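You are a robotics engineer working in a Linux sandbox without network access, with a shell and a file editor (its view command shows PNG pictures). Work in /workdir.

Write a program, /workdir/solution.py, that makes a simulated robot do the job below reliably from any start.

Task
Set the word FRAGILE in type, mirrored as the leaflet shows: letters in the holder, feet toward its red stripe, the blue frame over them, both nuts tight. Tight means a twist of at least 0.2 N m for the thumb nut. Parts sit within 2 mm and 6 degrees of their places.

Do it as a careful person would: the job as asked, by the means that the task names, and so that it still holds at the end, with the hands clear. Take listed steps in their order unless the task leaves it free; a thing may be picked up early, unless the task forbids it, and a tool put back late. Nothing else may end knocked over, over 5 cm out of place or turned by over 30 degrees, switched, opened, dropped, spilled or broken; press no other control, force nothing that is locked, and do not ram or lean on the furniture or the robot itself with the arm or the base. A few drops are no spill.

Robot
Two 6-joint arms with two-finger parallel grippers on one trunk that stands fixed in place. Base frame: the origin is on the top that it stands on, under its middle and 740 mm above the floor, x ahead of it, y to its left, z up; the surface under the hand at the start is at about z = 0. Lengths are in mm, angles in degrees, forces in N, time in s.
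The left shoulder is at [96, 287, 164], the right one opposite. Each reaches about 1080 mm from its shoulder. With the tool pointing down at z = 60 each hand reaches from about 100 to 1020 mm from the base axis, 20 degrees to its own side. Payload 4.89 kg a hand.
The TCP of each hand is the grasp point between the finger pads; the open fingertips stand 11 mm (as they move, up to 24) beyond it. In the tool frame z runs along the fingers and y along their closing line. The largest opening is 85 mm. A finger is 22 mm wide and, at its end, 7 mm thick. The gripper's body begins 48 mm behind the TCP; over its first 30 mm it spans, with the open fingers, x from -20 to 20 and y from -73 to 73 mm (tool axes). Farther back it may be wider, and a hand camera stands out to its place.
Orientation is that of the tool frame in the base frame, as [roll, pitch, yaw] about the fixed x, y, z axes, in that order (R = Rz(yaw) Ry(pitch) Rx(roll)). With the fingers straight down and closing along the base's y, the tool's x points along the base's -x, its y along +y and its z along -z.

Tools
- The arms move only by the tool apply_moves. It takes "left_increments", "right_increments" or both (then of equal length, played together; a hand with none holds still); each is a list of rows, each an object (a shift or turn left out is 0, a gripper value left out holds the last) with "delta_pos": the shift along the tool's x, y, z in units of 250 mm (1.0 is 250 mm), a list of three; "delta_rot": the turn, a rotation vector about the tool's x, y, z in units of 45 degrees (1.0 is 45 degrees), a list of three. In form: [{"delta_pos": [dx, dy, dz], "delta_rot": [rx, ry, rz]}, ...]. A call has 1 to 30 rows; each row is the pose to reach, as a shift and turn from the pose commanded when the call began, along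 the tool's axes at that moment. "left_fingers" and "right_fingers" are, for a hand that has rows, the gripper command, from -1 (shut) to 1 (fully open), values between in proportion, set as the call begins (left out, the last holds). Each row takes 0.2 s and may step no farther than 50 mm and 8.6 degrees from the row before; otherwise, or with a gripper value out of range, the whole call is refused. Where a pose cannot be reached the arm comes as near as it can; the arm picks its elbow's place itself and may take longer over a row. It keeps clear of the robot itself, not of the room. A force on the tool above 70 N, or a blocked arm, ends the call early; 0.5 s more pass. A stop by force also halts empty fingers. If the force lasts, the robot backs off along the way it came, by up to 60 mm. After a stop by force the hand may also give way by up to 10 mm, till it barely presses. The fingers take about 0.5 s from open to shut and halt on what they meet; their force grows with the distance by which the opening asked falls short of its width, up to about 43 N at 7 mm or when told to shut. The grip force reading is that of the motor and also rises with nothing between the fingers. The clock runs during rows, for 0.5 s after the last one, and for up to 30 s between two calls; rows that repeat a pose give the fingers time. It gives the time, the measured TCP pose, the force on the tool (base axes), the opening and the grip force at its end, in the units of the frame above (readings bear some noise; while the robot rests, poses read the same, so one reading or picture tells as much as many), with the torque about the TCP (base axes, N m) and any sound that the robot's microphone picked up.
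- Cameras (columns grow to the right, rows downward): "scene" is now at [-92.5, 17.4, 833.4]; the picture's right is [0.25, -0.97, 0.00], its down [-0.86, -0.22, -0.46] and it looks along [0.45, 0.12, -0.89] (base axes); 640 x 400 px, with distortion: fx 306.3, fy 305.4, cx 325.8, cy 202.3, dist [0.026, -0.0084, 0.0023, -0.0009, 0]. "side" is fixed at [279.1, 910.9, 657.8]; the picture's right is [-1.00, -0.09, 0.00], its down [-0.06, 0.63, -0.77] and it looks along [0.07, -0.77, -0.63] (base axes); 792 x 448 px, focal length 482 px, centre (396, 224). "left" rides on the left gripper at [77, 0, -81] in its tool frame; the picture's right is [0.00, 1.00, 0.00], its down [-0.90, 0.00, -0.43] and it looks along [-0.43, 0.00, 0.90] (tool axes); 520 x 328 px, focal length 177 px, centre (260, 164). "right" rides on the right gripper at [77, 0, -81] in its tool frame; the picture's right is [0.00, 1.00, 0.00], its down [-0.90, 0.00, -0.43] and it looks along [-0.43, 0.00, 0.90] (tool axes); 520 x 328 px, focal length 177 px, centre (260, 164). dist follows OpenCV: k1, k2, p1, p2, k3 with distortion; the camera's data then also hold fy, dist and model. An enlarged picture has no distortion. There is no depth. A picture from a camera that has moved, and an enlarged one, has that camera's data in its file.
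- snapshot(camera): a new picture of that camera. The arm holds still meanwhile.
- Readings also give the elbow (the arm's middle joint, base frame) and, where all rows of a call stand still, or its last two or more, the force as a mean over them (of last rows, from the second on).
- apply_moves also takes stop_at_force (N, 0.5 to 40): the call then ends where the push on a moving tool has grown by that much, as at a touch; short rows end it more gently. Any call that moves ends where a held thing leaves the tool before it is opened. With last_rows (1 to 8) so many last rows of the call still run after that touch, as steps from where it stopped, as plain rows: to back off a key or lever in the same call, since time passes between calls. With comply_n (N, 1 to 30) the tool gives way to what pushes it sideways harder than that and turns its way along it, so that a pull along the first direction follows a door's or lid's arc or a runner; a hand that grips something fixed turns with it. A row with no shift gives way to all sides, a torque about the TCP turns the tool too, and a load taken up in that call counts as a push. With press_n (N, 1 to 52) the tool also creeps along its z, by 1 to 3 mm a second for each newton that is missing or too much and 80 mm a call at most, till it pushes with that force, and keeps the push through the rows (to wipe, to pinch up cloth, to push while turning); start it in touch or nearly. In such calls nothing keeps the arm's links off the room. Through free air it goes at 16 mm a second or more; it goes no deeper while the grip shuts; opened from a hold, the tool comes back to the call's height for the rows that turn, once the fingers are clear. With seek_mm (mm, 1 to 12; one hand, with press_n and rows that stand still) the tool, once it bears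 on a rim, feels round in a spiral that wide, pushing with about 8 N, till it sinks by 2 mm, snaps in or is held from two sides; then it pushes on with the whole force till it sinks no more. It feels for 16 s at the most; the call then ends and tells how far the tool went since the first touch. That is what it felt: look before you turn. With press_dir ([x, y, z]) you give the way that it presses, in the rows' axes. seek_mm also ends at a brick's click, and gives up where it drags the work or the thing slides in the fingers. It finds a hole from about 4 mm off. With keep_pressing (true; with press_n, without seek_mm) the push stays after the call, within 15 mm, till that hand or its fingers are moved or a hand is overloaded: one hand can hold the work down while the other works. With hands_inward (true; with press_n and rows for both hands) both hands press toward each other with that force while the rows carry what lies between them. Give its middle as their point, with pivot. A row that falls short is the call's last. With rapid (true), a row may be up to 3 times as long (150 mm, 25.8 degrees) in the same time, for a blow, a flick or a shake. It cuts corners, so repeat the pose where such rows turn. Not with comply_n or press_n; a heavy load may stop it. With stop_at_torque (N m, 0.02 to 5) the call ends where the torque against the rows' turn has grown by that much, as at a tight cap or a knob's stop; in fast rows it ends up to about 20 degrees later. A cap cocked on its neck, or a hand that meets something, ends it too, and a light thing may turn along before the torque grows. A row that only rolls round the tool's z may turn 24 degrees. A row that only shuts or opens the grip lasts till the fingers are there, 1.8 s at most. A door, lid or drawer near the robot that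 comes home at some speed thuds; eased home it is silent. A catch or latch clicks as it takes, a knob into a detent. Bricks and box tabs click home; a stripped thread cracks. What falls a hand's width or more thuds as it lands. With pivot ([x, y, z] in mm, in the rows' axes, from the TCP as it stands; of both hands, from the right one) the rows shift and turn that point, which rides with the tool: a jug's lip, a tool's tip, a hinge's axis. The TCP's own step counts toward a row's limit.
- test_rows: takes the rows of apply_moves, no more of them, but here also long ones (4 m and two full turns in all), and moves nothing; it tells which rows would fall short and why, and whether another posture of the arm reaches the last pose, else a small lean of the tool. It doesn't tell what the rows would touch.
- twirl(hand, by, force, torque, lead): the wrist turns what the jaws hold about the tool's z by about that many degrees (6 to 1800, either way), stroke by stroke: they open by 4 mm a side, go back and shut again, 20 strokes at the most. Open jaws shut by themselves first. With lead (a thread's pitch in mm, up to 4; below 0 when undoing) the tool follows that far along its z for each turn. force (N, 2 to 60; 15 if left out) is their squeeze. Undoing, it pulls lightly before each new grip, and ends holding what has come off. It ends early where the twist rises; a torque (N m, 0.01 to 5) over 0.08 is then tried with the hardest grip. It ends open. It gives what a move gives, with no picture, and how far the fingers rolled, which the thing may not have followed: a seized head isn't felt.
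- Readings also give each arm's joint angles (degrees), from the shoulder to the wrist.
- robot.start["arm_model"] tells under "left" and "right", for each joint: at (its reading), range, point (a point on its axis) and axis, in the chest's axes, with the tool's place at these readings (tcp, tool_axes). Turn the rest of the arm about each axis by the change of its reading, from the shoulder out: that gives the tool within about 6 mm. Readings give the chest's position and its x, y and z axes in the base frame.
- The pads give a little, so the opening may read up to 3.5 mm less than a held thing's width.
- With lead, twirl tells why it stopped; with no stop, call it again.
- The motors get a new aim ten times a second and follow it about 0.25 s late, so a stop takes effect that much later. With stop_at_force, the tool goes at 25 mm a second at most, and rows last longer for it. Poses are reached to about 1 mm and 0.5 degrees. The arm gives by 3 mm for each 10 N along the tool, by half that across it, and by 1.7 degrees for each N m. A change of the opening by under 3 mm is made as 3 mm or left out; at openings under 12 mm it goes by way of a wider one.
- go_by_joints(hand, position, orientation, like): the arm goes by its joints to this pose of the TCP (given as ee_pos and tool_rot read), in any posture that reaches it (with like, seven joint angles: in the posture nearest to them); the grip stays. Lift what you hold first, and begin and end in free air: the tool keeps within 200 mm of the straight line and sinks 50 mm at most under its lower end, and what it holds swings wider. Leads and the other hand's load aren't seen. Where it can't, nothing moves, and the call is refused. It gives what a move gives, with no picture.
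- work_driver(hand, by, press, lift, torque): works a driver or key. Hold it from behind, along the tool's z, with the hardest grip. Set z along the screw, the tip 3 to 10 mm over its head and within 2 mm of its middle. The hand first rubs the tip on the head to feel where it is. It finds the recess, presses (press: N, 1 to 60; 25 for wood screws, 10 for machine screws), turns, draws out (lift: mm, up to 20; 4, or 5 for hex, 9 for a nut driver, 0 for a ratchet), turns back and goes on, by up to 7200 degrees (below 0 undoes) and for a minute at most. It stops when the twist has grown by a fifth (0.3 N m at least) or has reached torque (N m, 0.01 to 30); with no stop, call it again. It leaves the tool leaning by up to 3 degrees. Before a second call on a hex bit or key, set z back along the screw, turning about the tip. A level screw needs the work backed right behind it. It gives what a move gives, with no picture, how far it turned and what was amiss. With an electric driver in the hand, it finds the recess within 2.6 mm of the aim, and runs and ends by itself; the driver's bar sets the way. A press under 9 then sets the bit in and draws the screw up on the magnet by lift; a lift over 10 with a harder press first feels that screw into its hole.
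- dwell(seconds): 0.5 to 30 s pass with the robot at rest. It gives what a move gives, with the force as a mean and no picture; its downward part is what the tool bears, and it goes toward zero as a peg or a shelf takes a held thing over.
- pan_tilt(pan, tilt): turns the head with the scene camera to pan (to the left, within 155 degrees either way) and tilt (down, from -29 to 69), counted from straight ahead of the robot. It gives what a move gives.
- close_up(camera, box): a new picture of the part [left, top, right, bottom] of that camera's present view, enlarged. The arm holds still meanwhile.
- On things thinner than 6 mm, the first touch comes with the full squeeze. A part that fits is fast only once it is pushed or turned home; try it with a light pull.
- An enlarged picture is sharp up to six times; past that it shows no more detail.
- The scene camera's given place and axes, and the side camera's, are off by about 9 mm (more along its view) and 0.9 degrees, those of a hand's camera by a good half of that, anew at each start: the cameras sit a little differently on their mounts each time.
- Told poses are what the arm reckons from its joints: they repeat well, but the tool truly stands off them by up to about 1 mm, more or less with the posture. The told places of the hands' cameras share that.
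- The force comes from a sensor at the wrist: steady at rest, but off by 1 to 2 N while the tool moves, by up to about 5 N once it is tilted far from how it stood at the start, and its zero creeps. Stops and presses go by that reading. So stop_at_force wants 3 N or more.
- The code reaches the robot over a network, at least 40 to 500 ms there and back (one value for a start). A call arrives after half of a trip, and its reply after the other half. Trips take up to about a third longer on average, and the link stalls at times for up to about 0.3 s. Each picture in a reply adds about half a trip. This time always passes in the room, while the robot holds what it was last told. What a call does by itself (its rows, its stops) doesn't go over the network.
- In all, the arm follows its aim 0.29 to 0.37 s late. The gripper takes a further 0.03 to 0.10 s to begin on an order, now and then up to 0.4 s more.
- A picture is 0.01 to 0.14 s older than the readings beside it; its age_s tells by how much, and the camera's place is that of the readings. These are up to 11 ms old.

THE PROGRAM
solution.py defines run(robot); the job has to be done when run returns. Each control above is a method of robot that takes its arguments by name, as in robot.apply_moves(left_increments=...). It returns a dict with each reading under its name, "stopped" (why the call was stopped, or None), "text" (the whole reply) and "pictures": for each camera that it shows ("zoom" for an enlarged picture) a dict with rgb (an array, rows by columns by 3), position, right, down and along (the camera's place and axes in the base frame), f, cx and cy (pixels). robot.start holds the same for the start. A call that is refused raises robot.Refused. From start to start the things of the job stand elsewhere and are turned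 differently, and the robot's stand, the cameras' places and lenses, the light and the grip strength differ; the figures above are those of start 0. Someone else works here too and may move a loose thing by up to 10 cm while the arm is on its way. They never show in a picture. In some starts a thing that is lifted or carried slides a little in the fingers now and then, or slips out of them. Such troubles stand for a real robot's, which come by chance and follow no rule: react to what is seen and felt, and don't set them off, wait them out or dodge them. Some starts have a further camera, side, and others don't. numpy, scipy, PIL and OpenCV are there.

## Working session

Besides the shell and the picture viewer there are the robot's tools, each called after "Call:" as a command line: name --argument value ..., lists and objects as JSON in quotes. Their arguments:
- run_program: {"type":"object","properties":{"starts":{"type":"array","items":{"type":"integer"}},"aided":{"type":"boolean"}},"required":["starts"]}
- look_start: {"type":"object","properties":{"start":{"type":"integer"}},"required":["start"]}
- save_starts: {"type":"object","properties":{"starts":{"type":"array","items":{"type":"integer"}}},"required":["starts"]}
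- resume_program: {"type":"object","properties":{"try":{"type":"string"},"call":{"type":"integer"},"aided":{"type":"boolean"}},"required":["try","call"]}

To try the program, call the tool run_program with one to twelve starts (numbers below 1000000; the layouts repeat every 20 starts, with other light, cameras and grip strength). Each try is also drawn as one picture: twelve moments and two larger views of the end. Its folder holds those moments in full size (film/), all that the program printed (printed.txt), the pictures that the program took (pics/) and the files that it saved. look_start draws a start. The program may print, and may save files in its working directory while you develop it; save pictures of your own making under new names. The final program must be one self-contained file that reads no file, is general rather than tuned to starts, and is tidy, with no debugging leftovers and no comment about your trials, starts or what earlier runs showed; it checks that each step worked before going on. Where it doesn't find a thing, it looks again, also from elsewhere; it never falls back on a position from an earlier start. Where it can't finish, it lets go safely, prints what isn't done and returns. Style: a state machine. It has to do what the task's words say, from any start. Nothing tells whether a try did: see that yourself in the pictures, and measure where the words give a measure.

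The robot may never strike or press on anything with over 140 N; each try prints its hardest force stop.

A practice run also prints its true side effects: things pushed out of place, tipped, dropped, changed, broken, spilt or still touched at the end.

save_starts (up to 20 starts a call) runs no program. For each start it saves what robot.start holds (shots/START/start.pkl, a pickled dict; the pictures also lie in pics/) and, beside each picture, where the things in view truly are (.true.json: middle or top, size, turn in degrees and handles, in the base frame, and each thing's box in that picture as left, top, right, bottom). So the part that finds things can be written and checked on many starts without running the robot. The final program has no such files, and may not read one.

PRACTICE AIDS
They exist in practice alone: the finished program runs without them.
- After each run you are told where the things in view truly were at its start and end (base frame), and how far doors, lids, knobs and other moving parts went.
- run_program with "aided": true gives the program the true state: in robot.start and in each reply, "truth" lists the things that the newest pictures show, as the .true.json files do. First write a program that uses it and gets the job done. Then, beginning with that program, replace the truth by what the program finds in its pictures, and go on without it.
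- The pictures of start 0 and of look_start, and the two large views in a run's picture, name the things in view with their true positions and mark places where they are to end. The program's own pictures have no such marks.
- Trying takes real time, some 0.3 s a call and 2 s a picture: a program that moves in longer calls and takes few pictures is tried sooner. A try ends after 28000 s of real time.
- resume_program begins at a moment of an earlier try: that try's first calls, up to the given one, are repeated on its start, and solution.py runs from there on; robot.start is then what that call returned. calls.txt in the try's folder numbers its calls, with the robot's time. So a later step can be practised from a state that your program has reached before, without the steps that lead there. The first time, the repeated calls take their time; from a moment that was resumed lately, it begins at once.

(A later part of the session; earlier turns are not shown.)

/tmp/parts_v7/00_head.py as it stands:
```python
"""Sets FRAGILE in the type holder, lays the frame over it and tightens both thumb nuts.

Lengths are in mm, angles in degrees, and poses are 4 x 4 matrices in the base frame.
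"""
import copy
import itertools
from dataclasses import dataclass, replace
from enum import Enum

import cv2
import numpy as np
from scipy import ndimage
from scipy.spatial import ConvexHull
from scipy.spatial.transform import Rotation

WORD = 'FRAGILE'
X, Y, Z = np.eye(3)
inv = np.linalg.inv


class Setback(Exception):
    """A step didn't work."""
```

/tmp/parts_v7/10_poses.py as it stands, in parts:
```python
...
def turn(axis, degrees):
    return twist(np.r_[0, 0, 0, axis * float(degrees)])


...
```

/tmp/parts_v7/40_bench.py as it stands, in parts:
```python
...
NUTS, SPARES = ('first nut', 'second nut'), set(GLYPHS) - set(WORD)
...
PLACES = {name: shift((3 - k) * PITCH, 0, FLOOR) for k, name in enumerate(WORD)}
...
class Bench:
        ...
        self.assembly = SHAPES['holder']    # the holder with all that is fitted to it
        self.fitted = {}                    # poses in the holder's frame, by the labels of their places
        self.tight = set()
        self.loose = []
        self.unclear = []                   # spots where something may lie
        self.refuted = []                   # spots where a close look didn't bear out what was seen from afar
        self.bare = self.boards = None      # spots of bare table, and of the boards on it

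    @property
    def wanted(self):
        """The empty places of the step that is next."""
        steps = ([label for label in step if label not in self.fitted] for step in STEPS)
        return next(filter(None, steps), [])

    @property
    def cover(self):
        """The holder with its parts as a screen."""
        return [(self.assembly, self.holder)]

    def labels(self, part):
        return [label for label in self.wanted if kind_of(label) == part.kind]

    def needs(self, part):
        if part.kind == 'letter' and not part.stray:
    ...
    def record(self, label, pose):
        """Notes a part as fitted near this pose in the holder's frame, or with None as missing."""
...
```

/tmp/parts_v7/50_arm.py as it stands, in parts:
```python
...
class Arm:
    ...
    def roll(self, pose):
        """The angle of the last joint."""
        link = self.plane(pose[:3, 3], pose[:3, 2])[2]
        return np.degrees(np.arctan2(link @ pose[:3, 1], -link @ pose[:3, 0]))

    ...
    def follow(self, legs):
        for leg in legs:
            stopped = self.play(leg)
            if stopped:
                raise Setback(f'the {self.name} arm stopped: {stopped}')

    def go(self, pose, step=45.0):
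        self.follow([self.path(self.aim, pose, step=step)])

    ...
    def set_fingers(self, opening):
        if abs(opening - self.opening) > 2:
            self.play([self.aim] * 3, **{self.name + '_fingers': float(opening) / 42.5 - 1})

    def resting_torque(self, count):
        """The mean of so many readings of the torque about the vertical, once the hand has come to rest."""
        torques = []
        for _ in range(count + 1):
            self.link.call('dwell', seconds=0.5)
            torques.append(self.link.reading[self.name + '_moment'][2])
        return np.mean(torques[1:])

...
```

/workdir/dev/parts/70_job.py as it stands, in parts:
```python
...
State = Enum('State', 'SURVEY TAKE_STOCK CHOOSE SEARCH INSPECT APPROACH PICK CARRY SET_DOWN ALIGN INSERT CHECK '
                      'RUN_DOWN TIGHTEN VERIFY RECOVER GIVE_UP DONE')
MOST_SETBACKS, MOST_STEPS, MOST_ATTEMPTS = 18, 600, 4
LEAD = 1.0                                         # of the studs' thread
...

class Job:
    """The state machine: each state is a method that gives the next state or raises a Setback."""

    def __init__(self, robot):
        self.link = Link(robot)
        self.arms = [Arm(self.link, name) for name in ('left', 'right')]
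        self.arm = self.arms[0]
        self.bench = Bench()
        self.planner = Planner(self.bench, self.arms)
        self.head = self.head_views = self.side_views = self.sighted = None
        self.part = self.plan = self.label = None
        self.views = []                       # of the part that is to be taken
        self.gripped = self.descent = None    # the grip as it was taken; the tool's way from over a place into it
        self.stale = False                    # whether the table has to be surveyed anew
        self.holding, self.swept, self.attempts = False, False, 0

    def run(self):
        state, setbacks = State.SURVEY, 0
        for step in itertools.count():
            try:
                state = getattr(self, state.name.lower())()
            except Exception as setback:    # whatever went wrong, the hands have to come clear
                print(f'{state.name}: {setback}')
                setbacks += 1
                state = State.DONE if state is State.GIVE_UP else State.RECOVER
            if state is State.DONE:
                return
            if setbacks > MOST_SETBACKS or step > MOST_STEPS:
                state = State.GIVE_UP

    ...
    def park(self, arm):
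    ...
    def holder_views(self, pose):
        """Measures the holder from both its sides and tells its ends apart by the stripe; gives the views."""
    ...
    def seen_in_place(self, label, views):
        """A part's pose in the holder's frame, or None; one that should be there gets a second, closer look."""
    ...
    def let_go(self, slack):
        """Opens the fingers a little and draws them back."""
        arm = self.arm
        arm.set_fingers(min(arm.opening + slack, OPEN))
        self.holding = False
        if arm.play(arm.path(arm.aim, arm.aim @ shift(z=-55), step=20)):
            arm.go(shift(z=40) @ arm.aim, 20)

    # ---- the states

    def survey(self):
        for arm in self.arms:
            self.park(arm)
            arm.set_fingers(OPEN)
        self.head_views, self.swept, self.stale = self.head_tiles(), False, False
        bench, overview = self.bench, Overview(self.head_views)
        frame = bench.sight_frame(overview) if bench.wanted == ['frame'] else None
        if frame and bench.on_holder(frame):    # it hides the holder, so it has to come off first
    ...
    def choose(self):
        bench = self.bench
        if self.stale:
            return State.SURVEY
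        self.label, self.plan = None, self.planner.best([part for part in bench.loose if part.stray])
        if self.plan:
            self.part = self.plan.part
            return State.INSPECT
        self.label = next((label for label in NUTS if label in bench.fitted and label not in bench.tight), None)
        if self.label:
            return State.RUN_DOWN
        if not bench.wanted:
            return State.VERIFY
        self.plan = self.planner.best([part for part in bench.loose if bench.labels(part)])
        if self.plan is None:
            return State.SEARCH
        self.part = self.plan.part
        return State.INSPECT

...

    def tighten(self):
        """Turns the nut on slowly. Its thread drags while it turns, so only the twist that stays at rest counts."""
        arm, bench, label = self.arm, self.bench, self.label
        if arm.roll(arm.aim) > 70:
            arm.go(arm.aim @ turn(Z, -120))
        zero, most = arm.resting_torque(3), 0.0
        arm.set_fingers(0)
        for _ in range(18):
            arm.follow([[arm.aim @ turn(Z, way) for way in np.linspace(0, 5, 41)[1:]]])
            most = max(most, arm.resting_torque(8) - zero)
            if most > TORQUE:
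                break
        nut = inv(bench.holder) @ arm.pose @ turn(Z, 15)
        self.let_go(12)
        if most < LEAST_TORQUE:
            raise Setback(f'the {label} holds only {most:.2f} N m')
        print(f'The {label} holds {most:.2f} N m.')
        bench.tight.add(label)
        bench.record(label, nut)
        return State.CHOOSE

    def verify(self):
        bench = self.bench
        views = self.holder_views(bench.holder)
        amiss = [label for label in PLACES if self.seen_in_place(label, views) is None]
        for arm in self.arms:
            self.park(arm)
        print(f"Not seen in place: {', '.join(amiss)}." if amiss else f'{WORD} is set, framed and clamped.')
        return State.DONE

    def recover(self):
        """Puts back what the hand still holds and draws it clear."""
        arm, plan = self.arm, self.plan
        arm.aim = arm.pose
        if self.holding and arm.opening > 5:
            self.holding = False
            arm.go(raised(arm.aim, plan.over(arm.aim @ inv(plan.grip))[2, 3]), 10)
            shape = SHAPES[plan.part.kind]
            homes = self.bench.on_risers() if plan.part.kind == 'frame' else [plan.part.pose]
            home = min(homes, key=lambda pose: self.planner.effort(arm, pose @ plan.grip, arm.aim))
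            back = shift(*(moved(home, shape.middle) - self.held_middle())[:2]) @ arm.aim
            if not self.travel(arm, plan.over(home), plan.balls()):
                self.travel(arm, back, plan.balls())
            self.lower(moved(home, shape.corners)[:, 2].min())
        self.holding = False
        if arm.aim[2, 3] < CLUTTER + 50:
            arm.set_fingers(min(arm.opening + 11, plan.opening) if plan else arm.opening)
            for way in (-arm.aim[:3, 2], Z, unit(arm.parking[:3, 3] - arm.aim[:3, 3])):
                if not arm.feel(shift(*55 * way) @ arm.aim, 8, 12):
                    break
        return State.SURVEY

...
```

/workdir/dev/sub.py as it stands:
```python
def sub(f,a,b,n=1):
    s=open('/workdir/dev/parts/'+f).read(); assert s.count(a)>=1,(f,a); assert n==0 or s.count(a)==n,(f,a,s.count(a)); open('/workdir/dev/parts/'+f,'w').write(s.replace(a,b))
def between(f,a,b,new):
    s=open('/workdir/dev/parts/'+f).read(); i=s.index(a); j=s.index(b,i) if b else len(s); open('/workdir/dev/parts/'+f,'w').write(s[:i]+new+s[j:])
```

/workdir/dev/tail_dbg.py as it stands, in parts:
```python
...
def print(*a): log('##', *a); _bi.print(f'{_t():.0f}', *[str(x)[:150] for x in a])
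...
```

```bash
cd /workdir/runs; for s in 302 309; do echo == $s; grep -E ' X |twirl' 030_start$s/log.txt | sed 's/np.float64//g; s/[][(),]//g; s/  */ /g' | cut -c1-120; done
```

```text
== 302
 75.9 X pick left 22.1 25.2
 123.7 X pick right 21.6 24.7
 151.8 X pick right 21.4 48.0
 252.8 X pick left 21.8 24.5
 323.9 call twirl None fingers rolled: 1000.0 strokes: 7 0.2s
 384.9 call twirl None fingers rolled: 900.0 strokes: 6 0.1s
 419.6 call twirl the twist at the wrist rose to the torque asked for fingers rolled: 267.0 strokes: 4 0.1s
 423.9 X start 40.0 -89.0
 425.4 X grip left 21.4 24.5 40.0 -89.0
 430.3 X A 2.5 1.9 24.5 0.31 22.6 39.0 -89.0
 435.1 X A 5.0 4.7 24.7 0.29 21.5 38.0 -89.0
 439.8 X A 6.0 5.6 24.7 0.29 22.0 37.0 -89.0
 444.6 X A 7.0 6.8 24.7 0.29 22.0 35.0 -89.0
 449.3 X A 8.0 7.9 24.7 0.27 21.6 34.0 -89.0
 454.1 X A 9.0 9.0 24.7 0.27 21.5 33.0 -89.0
 462.4 X rest 24.0 0.19 0.113
 468.7 X B 11.5 11.2 24.7 0.25 21.7 32.0 -89.0
 473.5 X B 12.5 12.7 24.7 0.22 21.6 31.0 -89.0
 478.2 X B 13.5 13.2 24.7 0.25 21.8 30.0 -89.0
 483.0 X B 14.5 14.4 24.7 0.24 22.2 29.0 -89.0
 487.8 X B 15.5 15.9 24.7 0.25 22.0 28.0 -89.0
 492.5 X B 16.5 16.6 24.7 0.24 21.1 27.0 -89.0
 500.8 X rest 24.5 0.25 0.155
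 507.1 X C 17.5 17.2 24.7 0.27 21.3 26.0 -89.0
 511.9 X C 18.5 18.4 24.7 0.26 21.9 25.0 -89.0
 516.7 X C 19.5 19.6 24.7 0.28 21.6 24.0 -89.0
 521.4 X C 20.5 20.5 24.7 0.28 22.0 23.0 -89.0
 526.2 X C 21.5 21.5 24.7 0.27 21.4 23.0 -89.0
 530.9 X C 22.5 22.6 24.7 0.26 21.6 22.0 -89.0
 539.3 X rest 24.5 0.32 0.181
 545.6 X A 23.5 23.5 24.7 0.24 22.4 21.0 -89.0
 550.3 X A 24.5 24.3 24.7 0.28 21.9 20.0 -89.0
 555.2 X A 25.5 25.4 24.7 0.21 21.4 19.0 -89.0
 560.0 X A 26.5 26.5 24.7 0.25 21.5 19.0 -89.0
 564.7 X A 27.5 27.5 25.2 0.26 21.5 18.0 -89.0
 569.5 X A 27.5 27.7 25.2 0.26 22.2 18.0 -89.0
 577.8 X rest 24.5 0.28 0.199
 584.1 X B 28.5 28.4 24.7 0.21 21.8 17.0 -89.0
 588.9 X B 29.5 29.8 25.2 0.24 21.5 16.0 -89.0
 593.6 X B 29.5 29.4 24.7 0.24 21.8 16.0 -89.0
 599.2 X B 30.5 30.7 25.2 0.21 21.6 15.0 -89.0
 604.0 X B 30.5 30.4 24.7 0.25 21.7 14.0 -89.0
 608.7 X B 31.5 31.4 25.2 0.27 21.7 14.0 -89.0
 617.9 X rest 24.7 0.25 0.201
 624.2 X C 32.5 32.6 25.2 0.28 21.9 13.0 -89.0
 629.0 X C 32.5 32.5 24.7 0.27 21.8 13.0 -89.0
 633.7 X C 33.5 33.8 25.2 0.26 21.6 12.0 -89.0
 638.5 X C 33.5 33.3 24.7 0.27 21.8 12.0 -89.0
 643.2 X C 34.5 34.6 25.2 0.26 22.1 11.0 -89.0
 648.0 X C 34.5 34.5 25.2 0.26 22.2 11.0 -89.0
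 656.3 X rest 24.7 0.31 0.203
 659.4 X open 11.0 -89.0
 677.5 call twirl None fingers rolled: 150.0 strokes: 3 0.0s
 677.5 X twirl 0.4 11.0 -89.0
 695.0 call twirl None fingers rolled: 150.0 strokes: 2 0.0s
 695.0 X twirl 0.6 10.0 -89.0
== 309
 85.0 X pick right 19.9 25.2
 118.2 X pick right 19.4 25.2
 157.8 X pick right 19.2 48.0
 217.4 X pick right 19.8 26.0
 294.8 call twirl None fingers rolled: 1000.0 strokes: 7 0.1s
 356.9 call twirl None fingers rolled: 900.0 strokes: 6 0.1s
 393.4 call twirl the twist at the wrist rose to the torque asked for fingers rolled: 292.0 strokes: 4 0.1s
 402.5 X start -80.0 171.0
 404.7 X grip right 19.7 26.0 -80.0 171.0
 407.3 X seek 4.0 26.0 0.08
 408.6 X seek 8.0 26.0 0.13
 410.0 X seek 12.0 25.5 0.08
 411.3 X seek 16.0 25.5 0.03
 412.6 X seek 20.0 25.2 0.01
 414.0 X seek 24.0 24.5 -0.1
 418.9 X C 26.5 25.7 24.5 0.23 19.8 -76.0 171.0
 424.3 X C 29.0 29.5 24.8 0.25 19.5 -77.0 171.0
 429.6 X C 30.0 29.9 24.8 0.3 20.5 -78.0 171.0
 435.0 X C 31.0 31.2 24.8 0.25 19.8 -79.0 171.0
 440.3 X C 32.0 31.9 24.8 0.27 20.1 -80.0 171.0
 445.6 X C 33.0 33.2 24.8 0.27 20.0 -81.0 171.0
 456.3 X rest 24.0 0.18 0.111
 463.2 X B 35.5 35.4 24.8 0.28 19.6 -83.0 171.0
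 468.5 X B 36.5 36.5 24.8 0.21 19.7 -84.0 171.0
 473.9 X B 37.5 37.7 24.8 0.26 19.8 -85.0 171.0
 479.2 X B 38.5 38.7 24.8 0.27 20.1 -87.0 171.0
 484.5 X B 39.5 39.2 24.5 0.24 20.2 -88.0 171.0
 489.8 X B 42.0 42.0 24.8 0.18 20.4 -88.0 171.0
 500.0 X rest 24.5 0.27 0.163
 506.9 X A 43.0 43.1 24.8 0.27 19.9 -90.0 171.0
 512.2 X A 44.0 44.1 24.8 0.24 20.1 -91.0 171.0
 517.6 X A 45.0 44.8 24.8 0.24 19.6 -92.0 171.0
 523.0 X A 46.0 46.0 24.8 0.25 19.6 -93.0 171.0
 528.3 X A 47.0 47.1 24.8 0.24 19.7 -93.0 171.0
 533.7 X A 48.0 48.1 24.8 0.2 19.9 -94.0 171.0
 543.9 X rest 24.5 0.26 0.161
 550.7 X C 49.0 49.2 24.8 0.26 19.6 -95.0 171.0
 556.0 X C 50.0 50.0 24.8 0.23 19.9 -96.0 171.0
 561.5 X C 51.0 50.9 24.8 0.27 19.6 -97.0 171.0
 566.8 X C 52.0 52.0 24.8 0.26 19.5 -97.0 171.0
 572.2 X C 53.0 52.9 25.2 0.26 20.0 -98.0 171.0
 577.6 X C 53.0 53.1 24.8 0.27 19.9 -98.0 171.0
 587.9 X rest 24.5 0.31 0.173
 594.7 X B 54.0 53.9 24.8 0.23 20.0 -99.0 171.0
 600.1 X B 55.0 55.0 25.2 0.22 19.3 -100.0 171.0
 605.5 X B 55.0 55.1 24.8 0.27 19.7 -100.0 171.0
 610.9 X B 56.0 56.3 25.2 0.22 19.3 -101.0 171.0
 617.1 X B 56.0 56.2 25.2 0.15 19.8 -101.0 171.0
 622.5 X B 56.0 55.9 24.8 0.24 19.9 -101.0 171.0
 632.9 X rest 24.5 0.33 0.161
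 639.7 X A 57.0 57.0 24.8 0.24 20.2 -102.0 171.0
 645.0 X A 58.0 57.9 25.2 0.21 19.4 -103.0 171.0
 650.4 X A 58.0 57.9 24.8 0.23 20.0 -103.0 171.0
 655.7 X A 59.0 59.1 25.2 0.25 19.5 -104.0 171.0
 661.0 X A 59.0 59.1 24.8 0.29 19.8 -104.0 171.0
 666.5 X A 60.0 60.0 25.2 0.27 19.6 -105.0 171.0
 676.8 X rest 24.8 0.31 0.197
 682.2 X open -105.0 171.0
 691.4 call twirl None fingers rolled: 150.0 strokes: 2 0.0s
 691.4 X twirl 0.4 -105.0 171.0
 718.5 call twirl None fingers rolled: 150.0 strokes: 3 0.0s
 718.5 X twirl 0.6 -105.0 171.0
```

```bash
cd /workdir/runs; for s in 308 301; do echo == $s; grep -E ' X |twirl' 030_start$s/log.txt | sed 's/np.float64//g; s/[][(),]//g; s/  */ /g' | cut -c1-120; done
```

```text
== 308
 80.5 X pick left 28.9 25.0
 139.2 X pick right 28.3 25.3
 173.2 X pick right 28.1 48.0
 257.9 X pick left 28.7 48.0
 299.9 X pick left 28.7 24.0
 374.7 call twirl None fingers rolled: 900.0 strokes: 6 0.1s
 438.4 call twirl None fingers rolled: 900.0 strokes: 6 0.1s
 484.6 call twirl the twist at the wrist rose to the torque asked for fingers rolled: 361.0 strokes: 5 0.1s
 489.1 X start 174.0 -87.0
 491.0 X grip left 29.4 24.0 174.0 -87.0
 496.1 X A 2.5 1.8 24.3 0.34 29.2 173.0 -87.0
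 501.2 X A 5.0 4.5 24.3 0.4 28.6 172.0 -87.0
 506.3 X A 7.5 7.0 25.0 0.37 28.9 170.0 -87.0
 511.3 X A 7.5 7.2 24.3 0.43 28.6 169.0 -87.0
 516.4 X A 10.0 9.8 25.0 0.38 28.3 167.0 -87.0
 521.4 X A 10.0 9.7 24.3 0.33 28.4 166.0 -87.0
 530.5 X rest 24.0 0.19 0.041
 537.2 X A 12.5 12.3 24.3 0.39 28.3 164.0 -87.0
 542.3 X A 15.0 15.0 25.0 0.31 28.8 162.0 -87.0
 547.4 X A 15.0 15.0 24.3 0.25 29.0 161.0 -87.0
 553.5 X A 17.5 17.7 25.0 0.18 29.0 159.0 -87.0
 558.6 X A 17.5 17.3 24.3 0.43 28.1 158.0 -87.0
 563.7 X A 20.0 20.1 25.0 0.32 29.0 157.0 -87.0
 573.8 X rest 24.3 0.21 0.141
 580.4 X A 22.5 22.5 25.0 0.4 29.3 155.0 -87.0
 585.5 X A 22.5 22.6 24.3 0.43 28.5 154.0 -87.0
 590.6 X A 25.0 24.7 25.0 0.43 28.8 153.0 -87.0
 595.6 X A 25.0 25.2 24.3 0.4 28.6 151.0 -87.0
 600.7 X A 27.5 27.5 25.0 0.31 29.0 150.0 -87.0
 605.8 X A 27.5 27.4 25.0 0.29 28.6 149.0 -87.0
 615.1 X rest 24.0 0.28 0.123
 622.7 X B 30.0 30.1 25.0 0.21 28.9 148.0 -87.0
 627.8 X B 30.0 29.8 24.3 0.35 28.5 147.0 -87.0
 632.9 X B 32.5 32.6 25.0 0.32 29.0 146.0 -87.0
 637.9 X B 32.5 32.8 25.0 0.39 28.5 145.0 -87.0
 643.1 X B 32.5 32.3 24.3 0.42 28.6 144.0 -87.0
 648.1 X B 35.0 35.0 25.0 0.34 29.1 143.0 -87.0
 658.2 X rest 24.3 0.25 0.201
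 664.9 X C 35.0 34.8 24.3 0.41 29.0 142.0 -87.0
 670.0 X C 37.5 37.5 25.0 0.33 28.6 141.0 -87.0
 675.0 X C 37.5 37.7 25.0 0.37 29.0 140.0 -87.0
 680.1 X C 37.5 37.4 25.0 0.4 28.8 140.0 -87.0
 685.2 X C 37.5 37.4 25.0 0.4 28.8 139.0 -87.0
 690.2 X C 37.5 37.5 24.3 0.43 28.6 139.0 -87.0
 699.4 X rest 24.3 0.28 0.191
 706.0 X A 40.0 39.9 25.0 0.35 29.3 138.0 -87.0
 711.1 X A 40.0 40.2 25.0 0.36 28.9 138.0 -87.0
 716.2 X A 40.0 40.0 25.0 0.35 28.7 137.0 -87.0
 721.2 X A 40.0 39.8 24.3 0.35 29.1 137.0 -87.0
 726.3 X A 42.5 42.4 25.0 0.34 28.8 136.0 -87.0
 731.4 X A 42.5 42.4 25.0 0.34 28.8 135.0 -87.0
 740.6 X rest 24.3 0.34 0.269
 744.7 X open 135.0 -87.0
 764.4 call twirl None fingers rolled: 150.0 strokes: 3 0.0s
 764.4 X twirl 0.4 135.0 -87.0
 783.9 call twirl None fingers rolled: 150.0 strokes: 3 0.0s
 783.9 X twirl 0.6 134.0 -88.0
== 301
 168.3 X pick right 41.8 25.2
 201.2 X pick right 41.6 25.2
 236.7 X pick right 41.3 47.9
 282.3 X pick right 41.8 26.0
 357.6 call twirl None fingers rolled: 1030.0 strokes: 7 0.1s
 418.5 call twirl None fingers rolled: 900.0 strokes: 6 0.1s
 454.3 call twirl the twist at the wrist rose to the torque asked for fingers rolled: 260.0 strokes: 4 0.1s
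 459.4 X start -72.0 -73.0
 461.6 X grip right 42.0 24.8 -72.0 -73.0
 463.3 X seek 4.0 24.5 0.05
 468.2 X A 6.5 5.8 24.0 0.32 41.5 -72.0 -73.0
 473.6 X A 9.0 8.4 24.0 0.42 42.1 -74.0 -73.0
 478.9 X A 11.5 11.0 24.0 0.41 41.6 -76.0 -73.0
 484.2 X A 14.0 13.7 24.5 0.45 41.3 -79.0 -73.0
 489.6 X A 16.5 16.1 24.5 0.49 42.1 -81.0 -73.0
 494.9 X A 19.0 19.0 24.5 0.45 41.2 -83.0 -73.0
 505.2 X rest 24.0 0.18 -0.061
 512.0 X A 21.5 21.3 24.5 0.45 41.8 -85.0 -73.0
 517.3 X A 24.0 23.9 24.5 0.54 41.8 -87.0 -73.0
 522.6 X A 26.5 26.4 24.5 0.52 41.8 -90.0 -73.0
 528.0 X A 29.0 28.7 24.5 0.52 42.1 -92.0 -73.0
 533.3 X A 31.5 31.5 24.5 0.55 41.9 -94.0 -73.0
 538.7 X A 34.0 33.7 24.5 0.49 41.5 -97.0 -73.0
 549.0 X rest 24.0 0.35 0.167
 555.7 X A 36.5 36.5 24.5 0.54 41.8 -100.0 -73.0
 561.1 X A 39.0 38.8 24.5 0.52 42.0 -102.0 -73.0
 566.5 X A 41.5 41.7 24.5 0.43 41.3 -104.0 -73.0
 571.9 X A 44.0 43.7 24.8 0.54 41.5 -106.0 -73.0
 577.2 X A 45.0 44.9 24.5 0.56 41.7 -108.0 -73.0
 582.5 X A 47.5 47.3 24.5 0.56 42.0 -110.0 -73.0
 592.8 X rest 24.0 0.38 0.201
 599.6 X B 50.0 49.9 24.5 0.57 42.2 -113.0 -73.0
 604.9 X B 52.5 52.6 24.8 0.54 41.9 -114.0 -73.0
 610.3 X B 53.5 53.7 24.5 0.59 41.6 -116.0 -73.0
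 615.6 X B 56.0 56.0 24.8 0.57 42.0 -118.0 -73.0
 620.9 X B 57.0 56.9 24.5 0.57 41.9 -119.0 -73.0
 626.3 X B 59.5 59.7 24.8 0.55 41.8 -121.0 -73.0
 636.5 X rest 24.5 0.45 0.263
 643.3 X C 62.0 62.1 24.8 0.59 42.0 -123.0 -73.0
 648.7 X C 63.0 62.9 24.8 0.62 42.1 -125.0 -73.0
 654.0 X C 64.0 64.2 24.8 0.66 41.9 -126.0 -73.0
 659.3 X C 65.0 65.2 24.8 0.65 42.3 -127.0 -73.0
 664.7 X C 66.0 65.9 24.5 0.61 41.7 -128.0 -73.0
 670.0 X C 68.5 68.7 24.8 0.53 41.3 -129.0 -73.0
 680.3 X rest 24.5 0.53 0.341
 687.9 X A 69.5 69.7 24.5 0.35 41.7 -132.0 -73.0
 693.3 X A 72.0 71.9 24.8 0.63 41.8 -133.0 -73.0
 698.6 X A 73.0 72.9 24.8 0.6 41.9 -135.0 -73.0
 704.0 X A 74.0 74.1 24.8 0.52 41.9 -136.0 -73.0
 709.3 X A 75.0 75.0 24.5 0.64 41.6 -137.0 -73.0
 714.6 X A 77.5 77.4 24.8 0.6 41.2 -139.0 -73.0
 724.9 X rest 24.5 0.52 0.379
 730.2 X open -139.0 -73.0
 742.9 call twirl the twist at the wrist rose to the torque asked for fingers rolled: 0.0 strokes: 2 0.0s
 742.9 X twirl 0.4 -140.0 -73.0
 769.5 call twirl the twist at the wrist rose to the torque asked for fingers rolled: 128.0 strokes: 3 0.1s
 769.5 X twirl 0.6 -140.0 -73.0
```

```bash
cd /workdir/dev
cat > /tmp/e.py <<'EOF'
from sub import *
between('70_job.py', "MOST_SETBACKS, MOST_STEPS", "\n\nclass Job:", '''MOST_SETBACKS, MOST_STEPS, MOST_SECONDS = 18, 600, 4200
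MOST_ATTEMPTS, MOST_TIGHTENINGS = 4, 2    # at putting one part in, and at one nut
MOST_ROUNDS, MOST_TURN = 10, 90           # of strokes, and of degrees, in one tightening
LEAD, NUT_FLATS = 1.0, 24.0               # the pitch of the studs' thread; the opening on a nut's flats
SEAT_TORQUE, AMPLE_TORQUE, LEAST_TORQUE = 0.3, 0.27, 0.21    # N m
''')
sub('70_job.py', """        self.holding, self.swept, self.attempts = False, False, 0
""", """        self.tightenings = Counter()
        self.holding, self.swept, self.attempts = False, False, 0
""")
sub('00_head.py', "import itertools\n", "import itertools\nfrom collections import Counter\n")
sub('70_job.py', "if setbacks > MOST_SETBACKS or step > MOST_STEPS:", "if setbacks > MOST_SETBACKS or step > MOST_STEPS or self.link.reading['time_s'] > MOST_SECONDS:")
sub('70_job.py', """        self.label = next((label for label in NUTS if label in bench.fitted and label not in bench.tight), None)
""", """        self.label = next((label for label in bench.slack_nuts if self.tightenings[label] < MOST_TIGHTENINGS), None)
""")
sub('40_bench.py', """    @property
    def cover(self):
""", """    @property
    def slack_nuts(self):
        return [label for label in NUTS if label in self.fitted and label not in self.tight]

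    @property
    def cover(self):
""")
between('70_job.py', "    def tighten(self):", "    def recover(self):", '''    def tighten(self):
        """Works a nut on in slow strokes, for as long as it takes to get it amply tight or as tight as the grip can."""
        arm, bench, label = self.arm, self.bench, self.label
        self.tightenings[label] += 1
        arm.go(arm.aim @ turn(Z, -max(0, arm.roll(arm.aim))))
        zero = arm.resting_torque(3)
        arm.set_fingers(0)
        for _ in range(12):
            if arm.opening > NUT_FLATS + 0.6:
                arm.go(arm.aim @ turn(Z, 4))
        for turned, borne, kept in itertools.islice(self.stroke_rounds(zero), MOST_ROUNDS):
            if kept > AMPLE_TORQUE or turned > MOST_TURN:
                break
        nut = inv(bench.holder) @ arm.pose @ turn(Z, 15)
        self.let_go(12)
        report = f'{borne:.2f} N m in the last strokes, {kept:.2f} N m at rest, after {turned:.0f} degrees'
        if kept <= AMPLE_TORQUE and (borne < LEAST_TORQUE or turned > MOST_TURN):
            raise Setback(f"the {label} isn't tight: {report}")
        print(f'The {label} is tight: {report}.')
        bench.tight.add(label)
        bench.record(label, nut)
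        return State.CHOOSE

    def verify(self):
        bench = self.bench
        views = self.holder_views(bench.holder)
        amiss = [label for label in PLACES if label in bench.slack_nuts or self.seen_in_place(label, views) is None]
        for arm in self.arms:
            self.park(arm)
        print(f"Not done: {', '.join(amiss)}." if amiss else f'{WORD} is set, framed and clamped.')
        return State.DONE

''')
sub('70_job.py', """    # ---- the states
""", '''    def stroke_rounds(self, zero):
        """Strokes a gripped nut on; after each round gives the turn so far, the twist in it and the twist at rest.

        The pads twist hardest just as they lift off the nut's flats, so each stroke sweeps only that angle, and the
        opening tells how far the nut has followed. The twist that stays at rest is the least that the nut holds.
        """
        arm, start, turned, advance = self.arm, self.arm.aim, 0.0, 3.0
        while True:
            twists = []
            for _ in range(7):
                turned += advance
                stroke = [start @ turn(Z, turned - back) for back in np.linspace(4.5, 0, 10)]
                arm.follow([stroke * 2])
                twists.append(arm.torque - zero)
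                advance = np.clip(4 * (NUT_FLATS + 1 - arm.opening), -2, 2.5)
            arm.follow([stroke[:5]])
            yield turned, np.mean(twists), arm.resting_torque(6) - zero

    # ---- the states
''')
sub('50_arm.py', """    @property
    def parked(self):
""", """    @property
    def torque(self):
        \"\"\"About the vertical.\"\"\"
        return self.link.reading[self.name + '_moment'][2]

    @property
    def parked(self):
""")
sub('50_arm.py', """The mean of so many readings of the torque about the vertical, once""", """The mean of so many readings of the torque, once""")
sub('50_arm.py', """torques.append(self.link.reading[self.name + '_moment'][2])""", """torques.append(self.torque)""")
EOF
PYTHONPATH=. python /tmp/e.py; awk 'length>120' parts/*.py; grep -n "\.force\b\|TORQUE" parts/*.py; bash mk.sh final; sed -n 1,16p parts/70_job.py
```

```text
parts/70_job.py:9:SEAT_TORQUE, AMPLE_TORQUE, LEAST_TORQUE = 0.3, 0.27, 0.21    # N m
parts/70_job.py:456:            stopped = self.link.call('twirl', hand=arm.name, by=1800, lead=LEAD, torque=SEAT_TORQUE)
parts/70_job.py:476:            if kept > AMPLE_TORQUE or turned > MOST_TURN:
parts/70_job.py:481:        if kept <= AMPLE_TORQUE and (borne < LEAST_TORQUE or turned > MOST_TURN):
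2150 ../solution.py
# ---------------------------------------------------------------- the job

State = Enum('State', 'SURVEY TAKE_STOCK CHOOSE SEARCH INSPECT APPROACH PICK CARRY SET_DOWN ALIGN INSERT CHECK '
                      'RUN_DOWN TIGHTEN VERIFY RECOVER GIVE_UP DONE')
MOST_SETBACKS, MOST_STEPS, MOST_SECONDS = 18, 600, 4200
MOST_ATTEMPTS, MOST_TIGHTENINGS = 4, 2    # at putting one part in, and at one nut
MOST_ROUNDS, MOST_TURN = 10, 90           # of strokes, and of degrees, in one tightening
LEAD, NUT_FLATS = 1.0, 24.0               # the pitch of the studs' thread; the opening on a nut's flats
SEAT_TORQUE, AMPLE_TORQUE, LEAST_TORQUE = 0.3, 0.27, 0.21    # N m


class Job:
    """The state machine: each state is a method that gives the next state or raises a Setback."""

    def __init__(self, robot):
        self.link = Link(robot)
```

View /workdir/runs/028_start307/film.png

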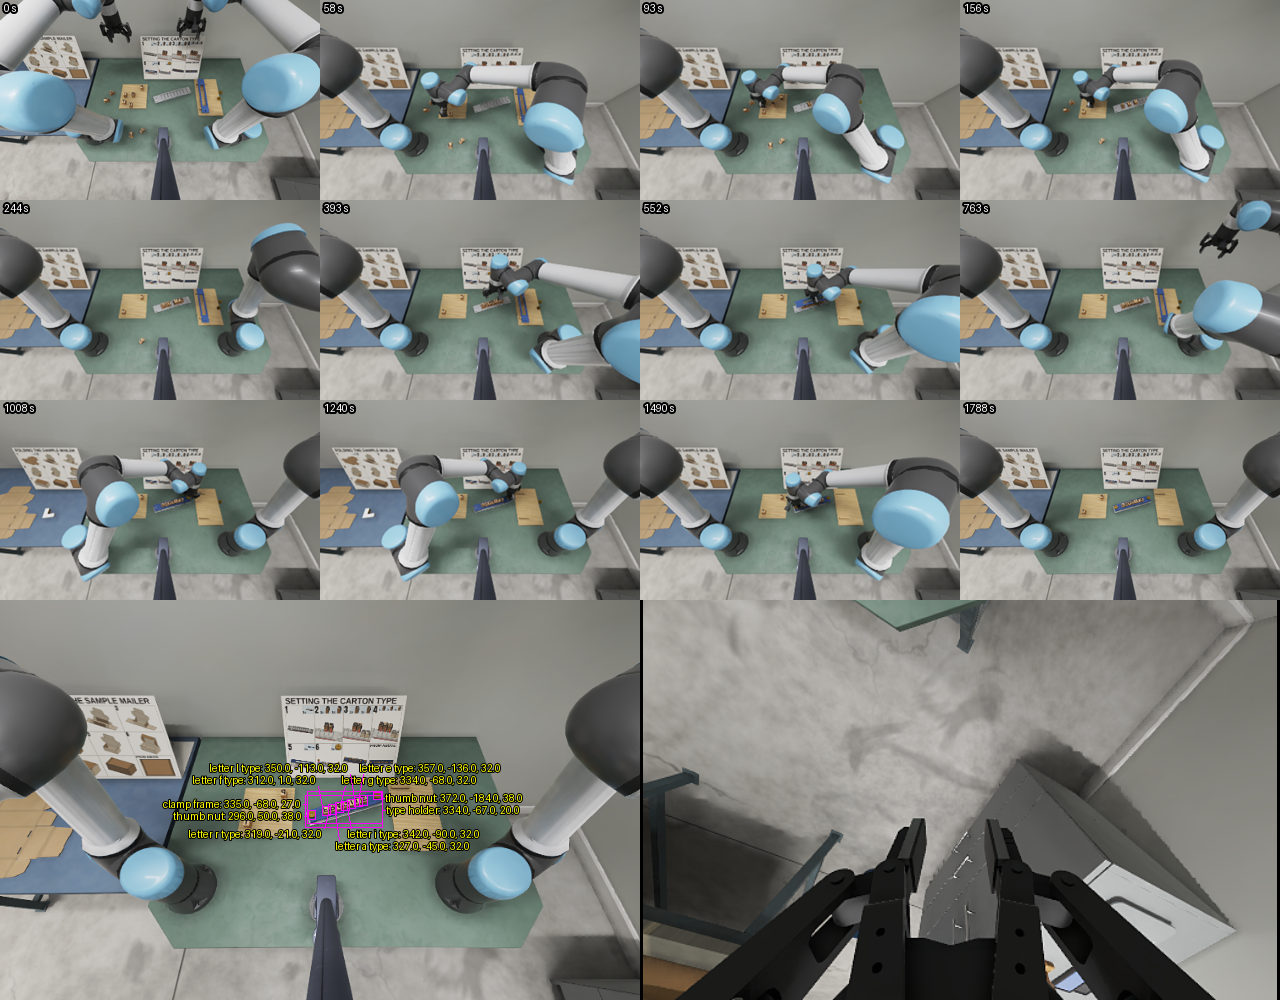

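```bash
cd /workdir; wc -l solution.py; grep -n "def tighten\|def stroke_rounds\|def force" solution.py; sed -n '/def stroke_rounds/,/^    def [a-z_]*(/p' solution.py | head -120
```

```text
2150 solution.py
1162:    def force(self):
1815:    def stroke_rounds(self, zero):
2085:    def tighten(self):
    def stroke_rounds(self, zero):
        """Strokes a gripped nut on; after each round gives the turn so far, the twist in it and the twist at rest.

        The pads twist hardest just as they lift off the nut's flats, so each stroke sweeps only that angle, and the
        opening tells how far the nut has followed. The twist that stays at rest is the least that the nut holds.
        """
        arm, start, turned, advance = self.arm, self.arm.aim, 0.0, 3.0
        while True:
            twists = []
            for _ in range(7):
                turned += advance
                stroke = [start @ turn(Z, turned - back) for back in np.linspace(4.5, 0, 10)]
                arm.follow([stroke * 2])
                twists.append(arm.torque - zero)
                advance = np.clip(4 * (NUT_FLATS + 1 - arm.opening), -2, 2.5)
            arm.follow([stroke[:5]])
            yield turned, np.mean(twists), arm.resting_torque(6) - zero

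    # ---- the states

    def survey(self):
```

```bash
cd /workdir; ls dev/parts; sed -n '/def tighten/,$p' solution.py | head -220
```

```text
00_head.py
10_poses.py
20_camera.py
30_shapes.py
32_match.py
33_recognise.py
34_overview.py
40_bench.py
50_arm.py
60_plan.py
70_job.py
    def tighten(self):
        """Works a nut on in slow strokes, for as long as it takes to get it amply tight or as tight as the grip can."""
        arm, bench, label = self.arm, self.bench, self.label
        self.tightenings[label] += 1
        arm.go(arm.aim @ turn(Z, -max(0, arm.roll(arm.aim))))
        zero = arm.resting_torque(3)
        arm.set_fingers(0)
        for _ in range(12):
            if arm.opening > NUT_FLATS + 0.6:
                arm.go(arm.aim @ turn(Z, 4))
        for turned, borne, kept in itertools.islice(self.stroke_rounds(zero), MOST_ROUNDS):
            if kept > AMPLE_TORQUE or turned > MOST_TURN:
                break
        nut = inv(bench.holder) @ arm.pose @ turn(Z, 15)
        self.let_go(12)
        report = f'{borne:.2f} N m in the last strokes, {kept:.2f} N m at rest, after {turned:.0f} degrees'
        if kept <= AMPLE_TORQUE and (borne < LEAST_TORQUE or turned > MOST_TURN):
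            raise Setback(f"the {label} isn't tight: {report}")
        print(f'The {label} is tight: {report}.')
        bench.tight.add(label)
        bench.record(label, nut)
        return State.CHOOSE

    def verify(self):
        bench = self.bench
        views = self.holder_views(bench.holder)
        amiss = [label for label in PLACES if label in bench.slack_nuts or self.seen_in_place(label, views) is None]
        for arm in self.arms:
            self.park(arm)
        print(f"Not done: {', '.join(amiss)}." if amiss else f'{WORD} is set, framed and clamped.')
        return State.DONE

    def recover(self):
        """Puts back what the hand still holds and draws it clear."""
        arm, plan = self.arm, self.plan
        arm.aim = arm.pose
        if self.holding and arm.opening > 5:
            self.holding = False
            arm.go(raised(arm.aim, plan.over(arm.aim @ inv(plan.grip))[2, 3]), 10)
            shape = SHAPES[plan.part.kind]
            homes = self.bench.on_risers() if plan.part.kind == 'frame' else [plan.part.pose]
            home = min(homes, key=lambda pose: self.planner.effort(arm, pose @ plan.grip, arm.aim))
            back = shift(*(moved(home, shape.middle) - self.held_middle())[:2]) @ arm.aim
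            if not self.travel(arm, plan.over(home), plan.balls()):
                self.travel(arm, back, plan.balls())
            self.lower(moved(home, shape.corners)[:, 2].min())
        self.holding = False
        if arm.aim[2, 3] < CLUTTER + 50:
            arm.set_fingers(min(arm.opening + 11, plan.opening) if plan else arm.opening)
            for way in (-arm.aim[:3, 2], Z, unit(arm.parking[:3, 3] - arm.aim[:3, 3])):
                if not arm.feel(shift(*55 * way) @ arm.aim, 8, 12):
                    break
        return State.SURVEY

    def give_up(self):
        bench = self.bench
        undone = [label for label in PLACES if label not in (bench.tight if label in NUTS else bench.fitted)]
        print(f"Giving up. Not done: {', '.join(undone) or 'the last check'}.")
        self.recover()
        for arm in self.arms:
            self.park(arm)
        return State.DONE


def run(robot):
    Job(robot).run()
```

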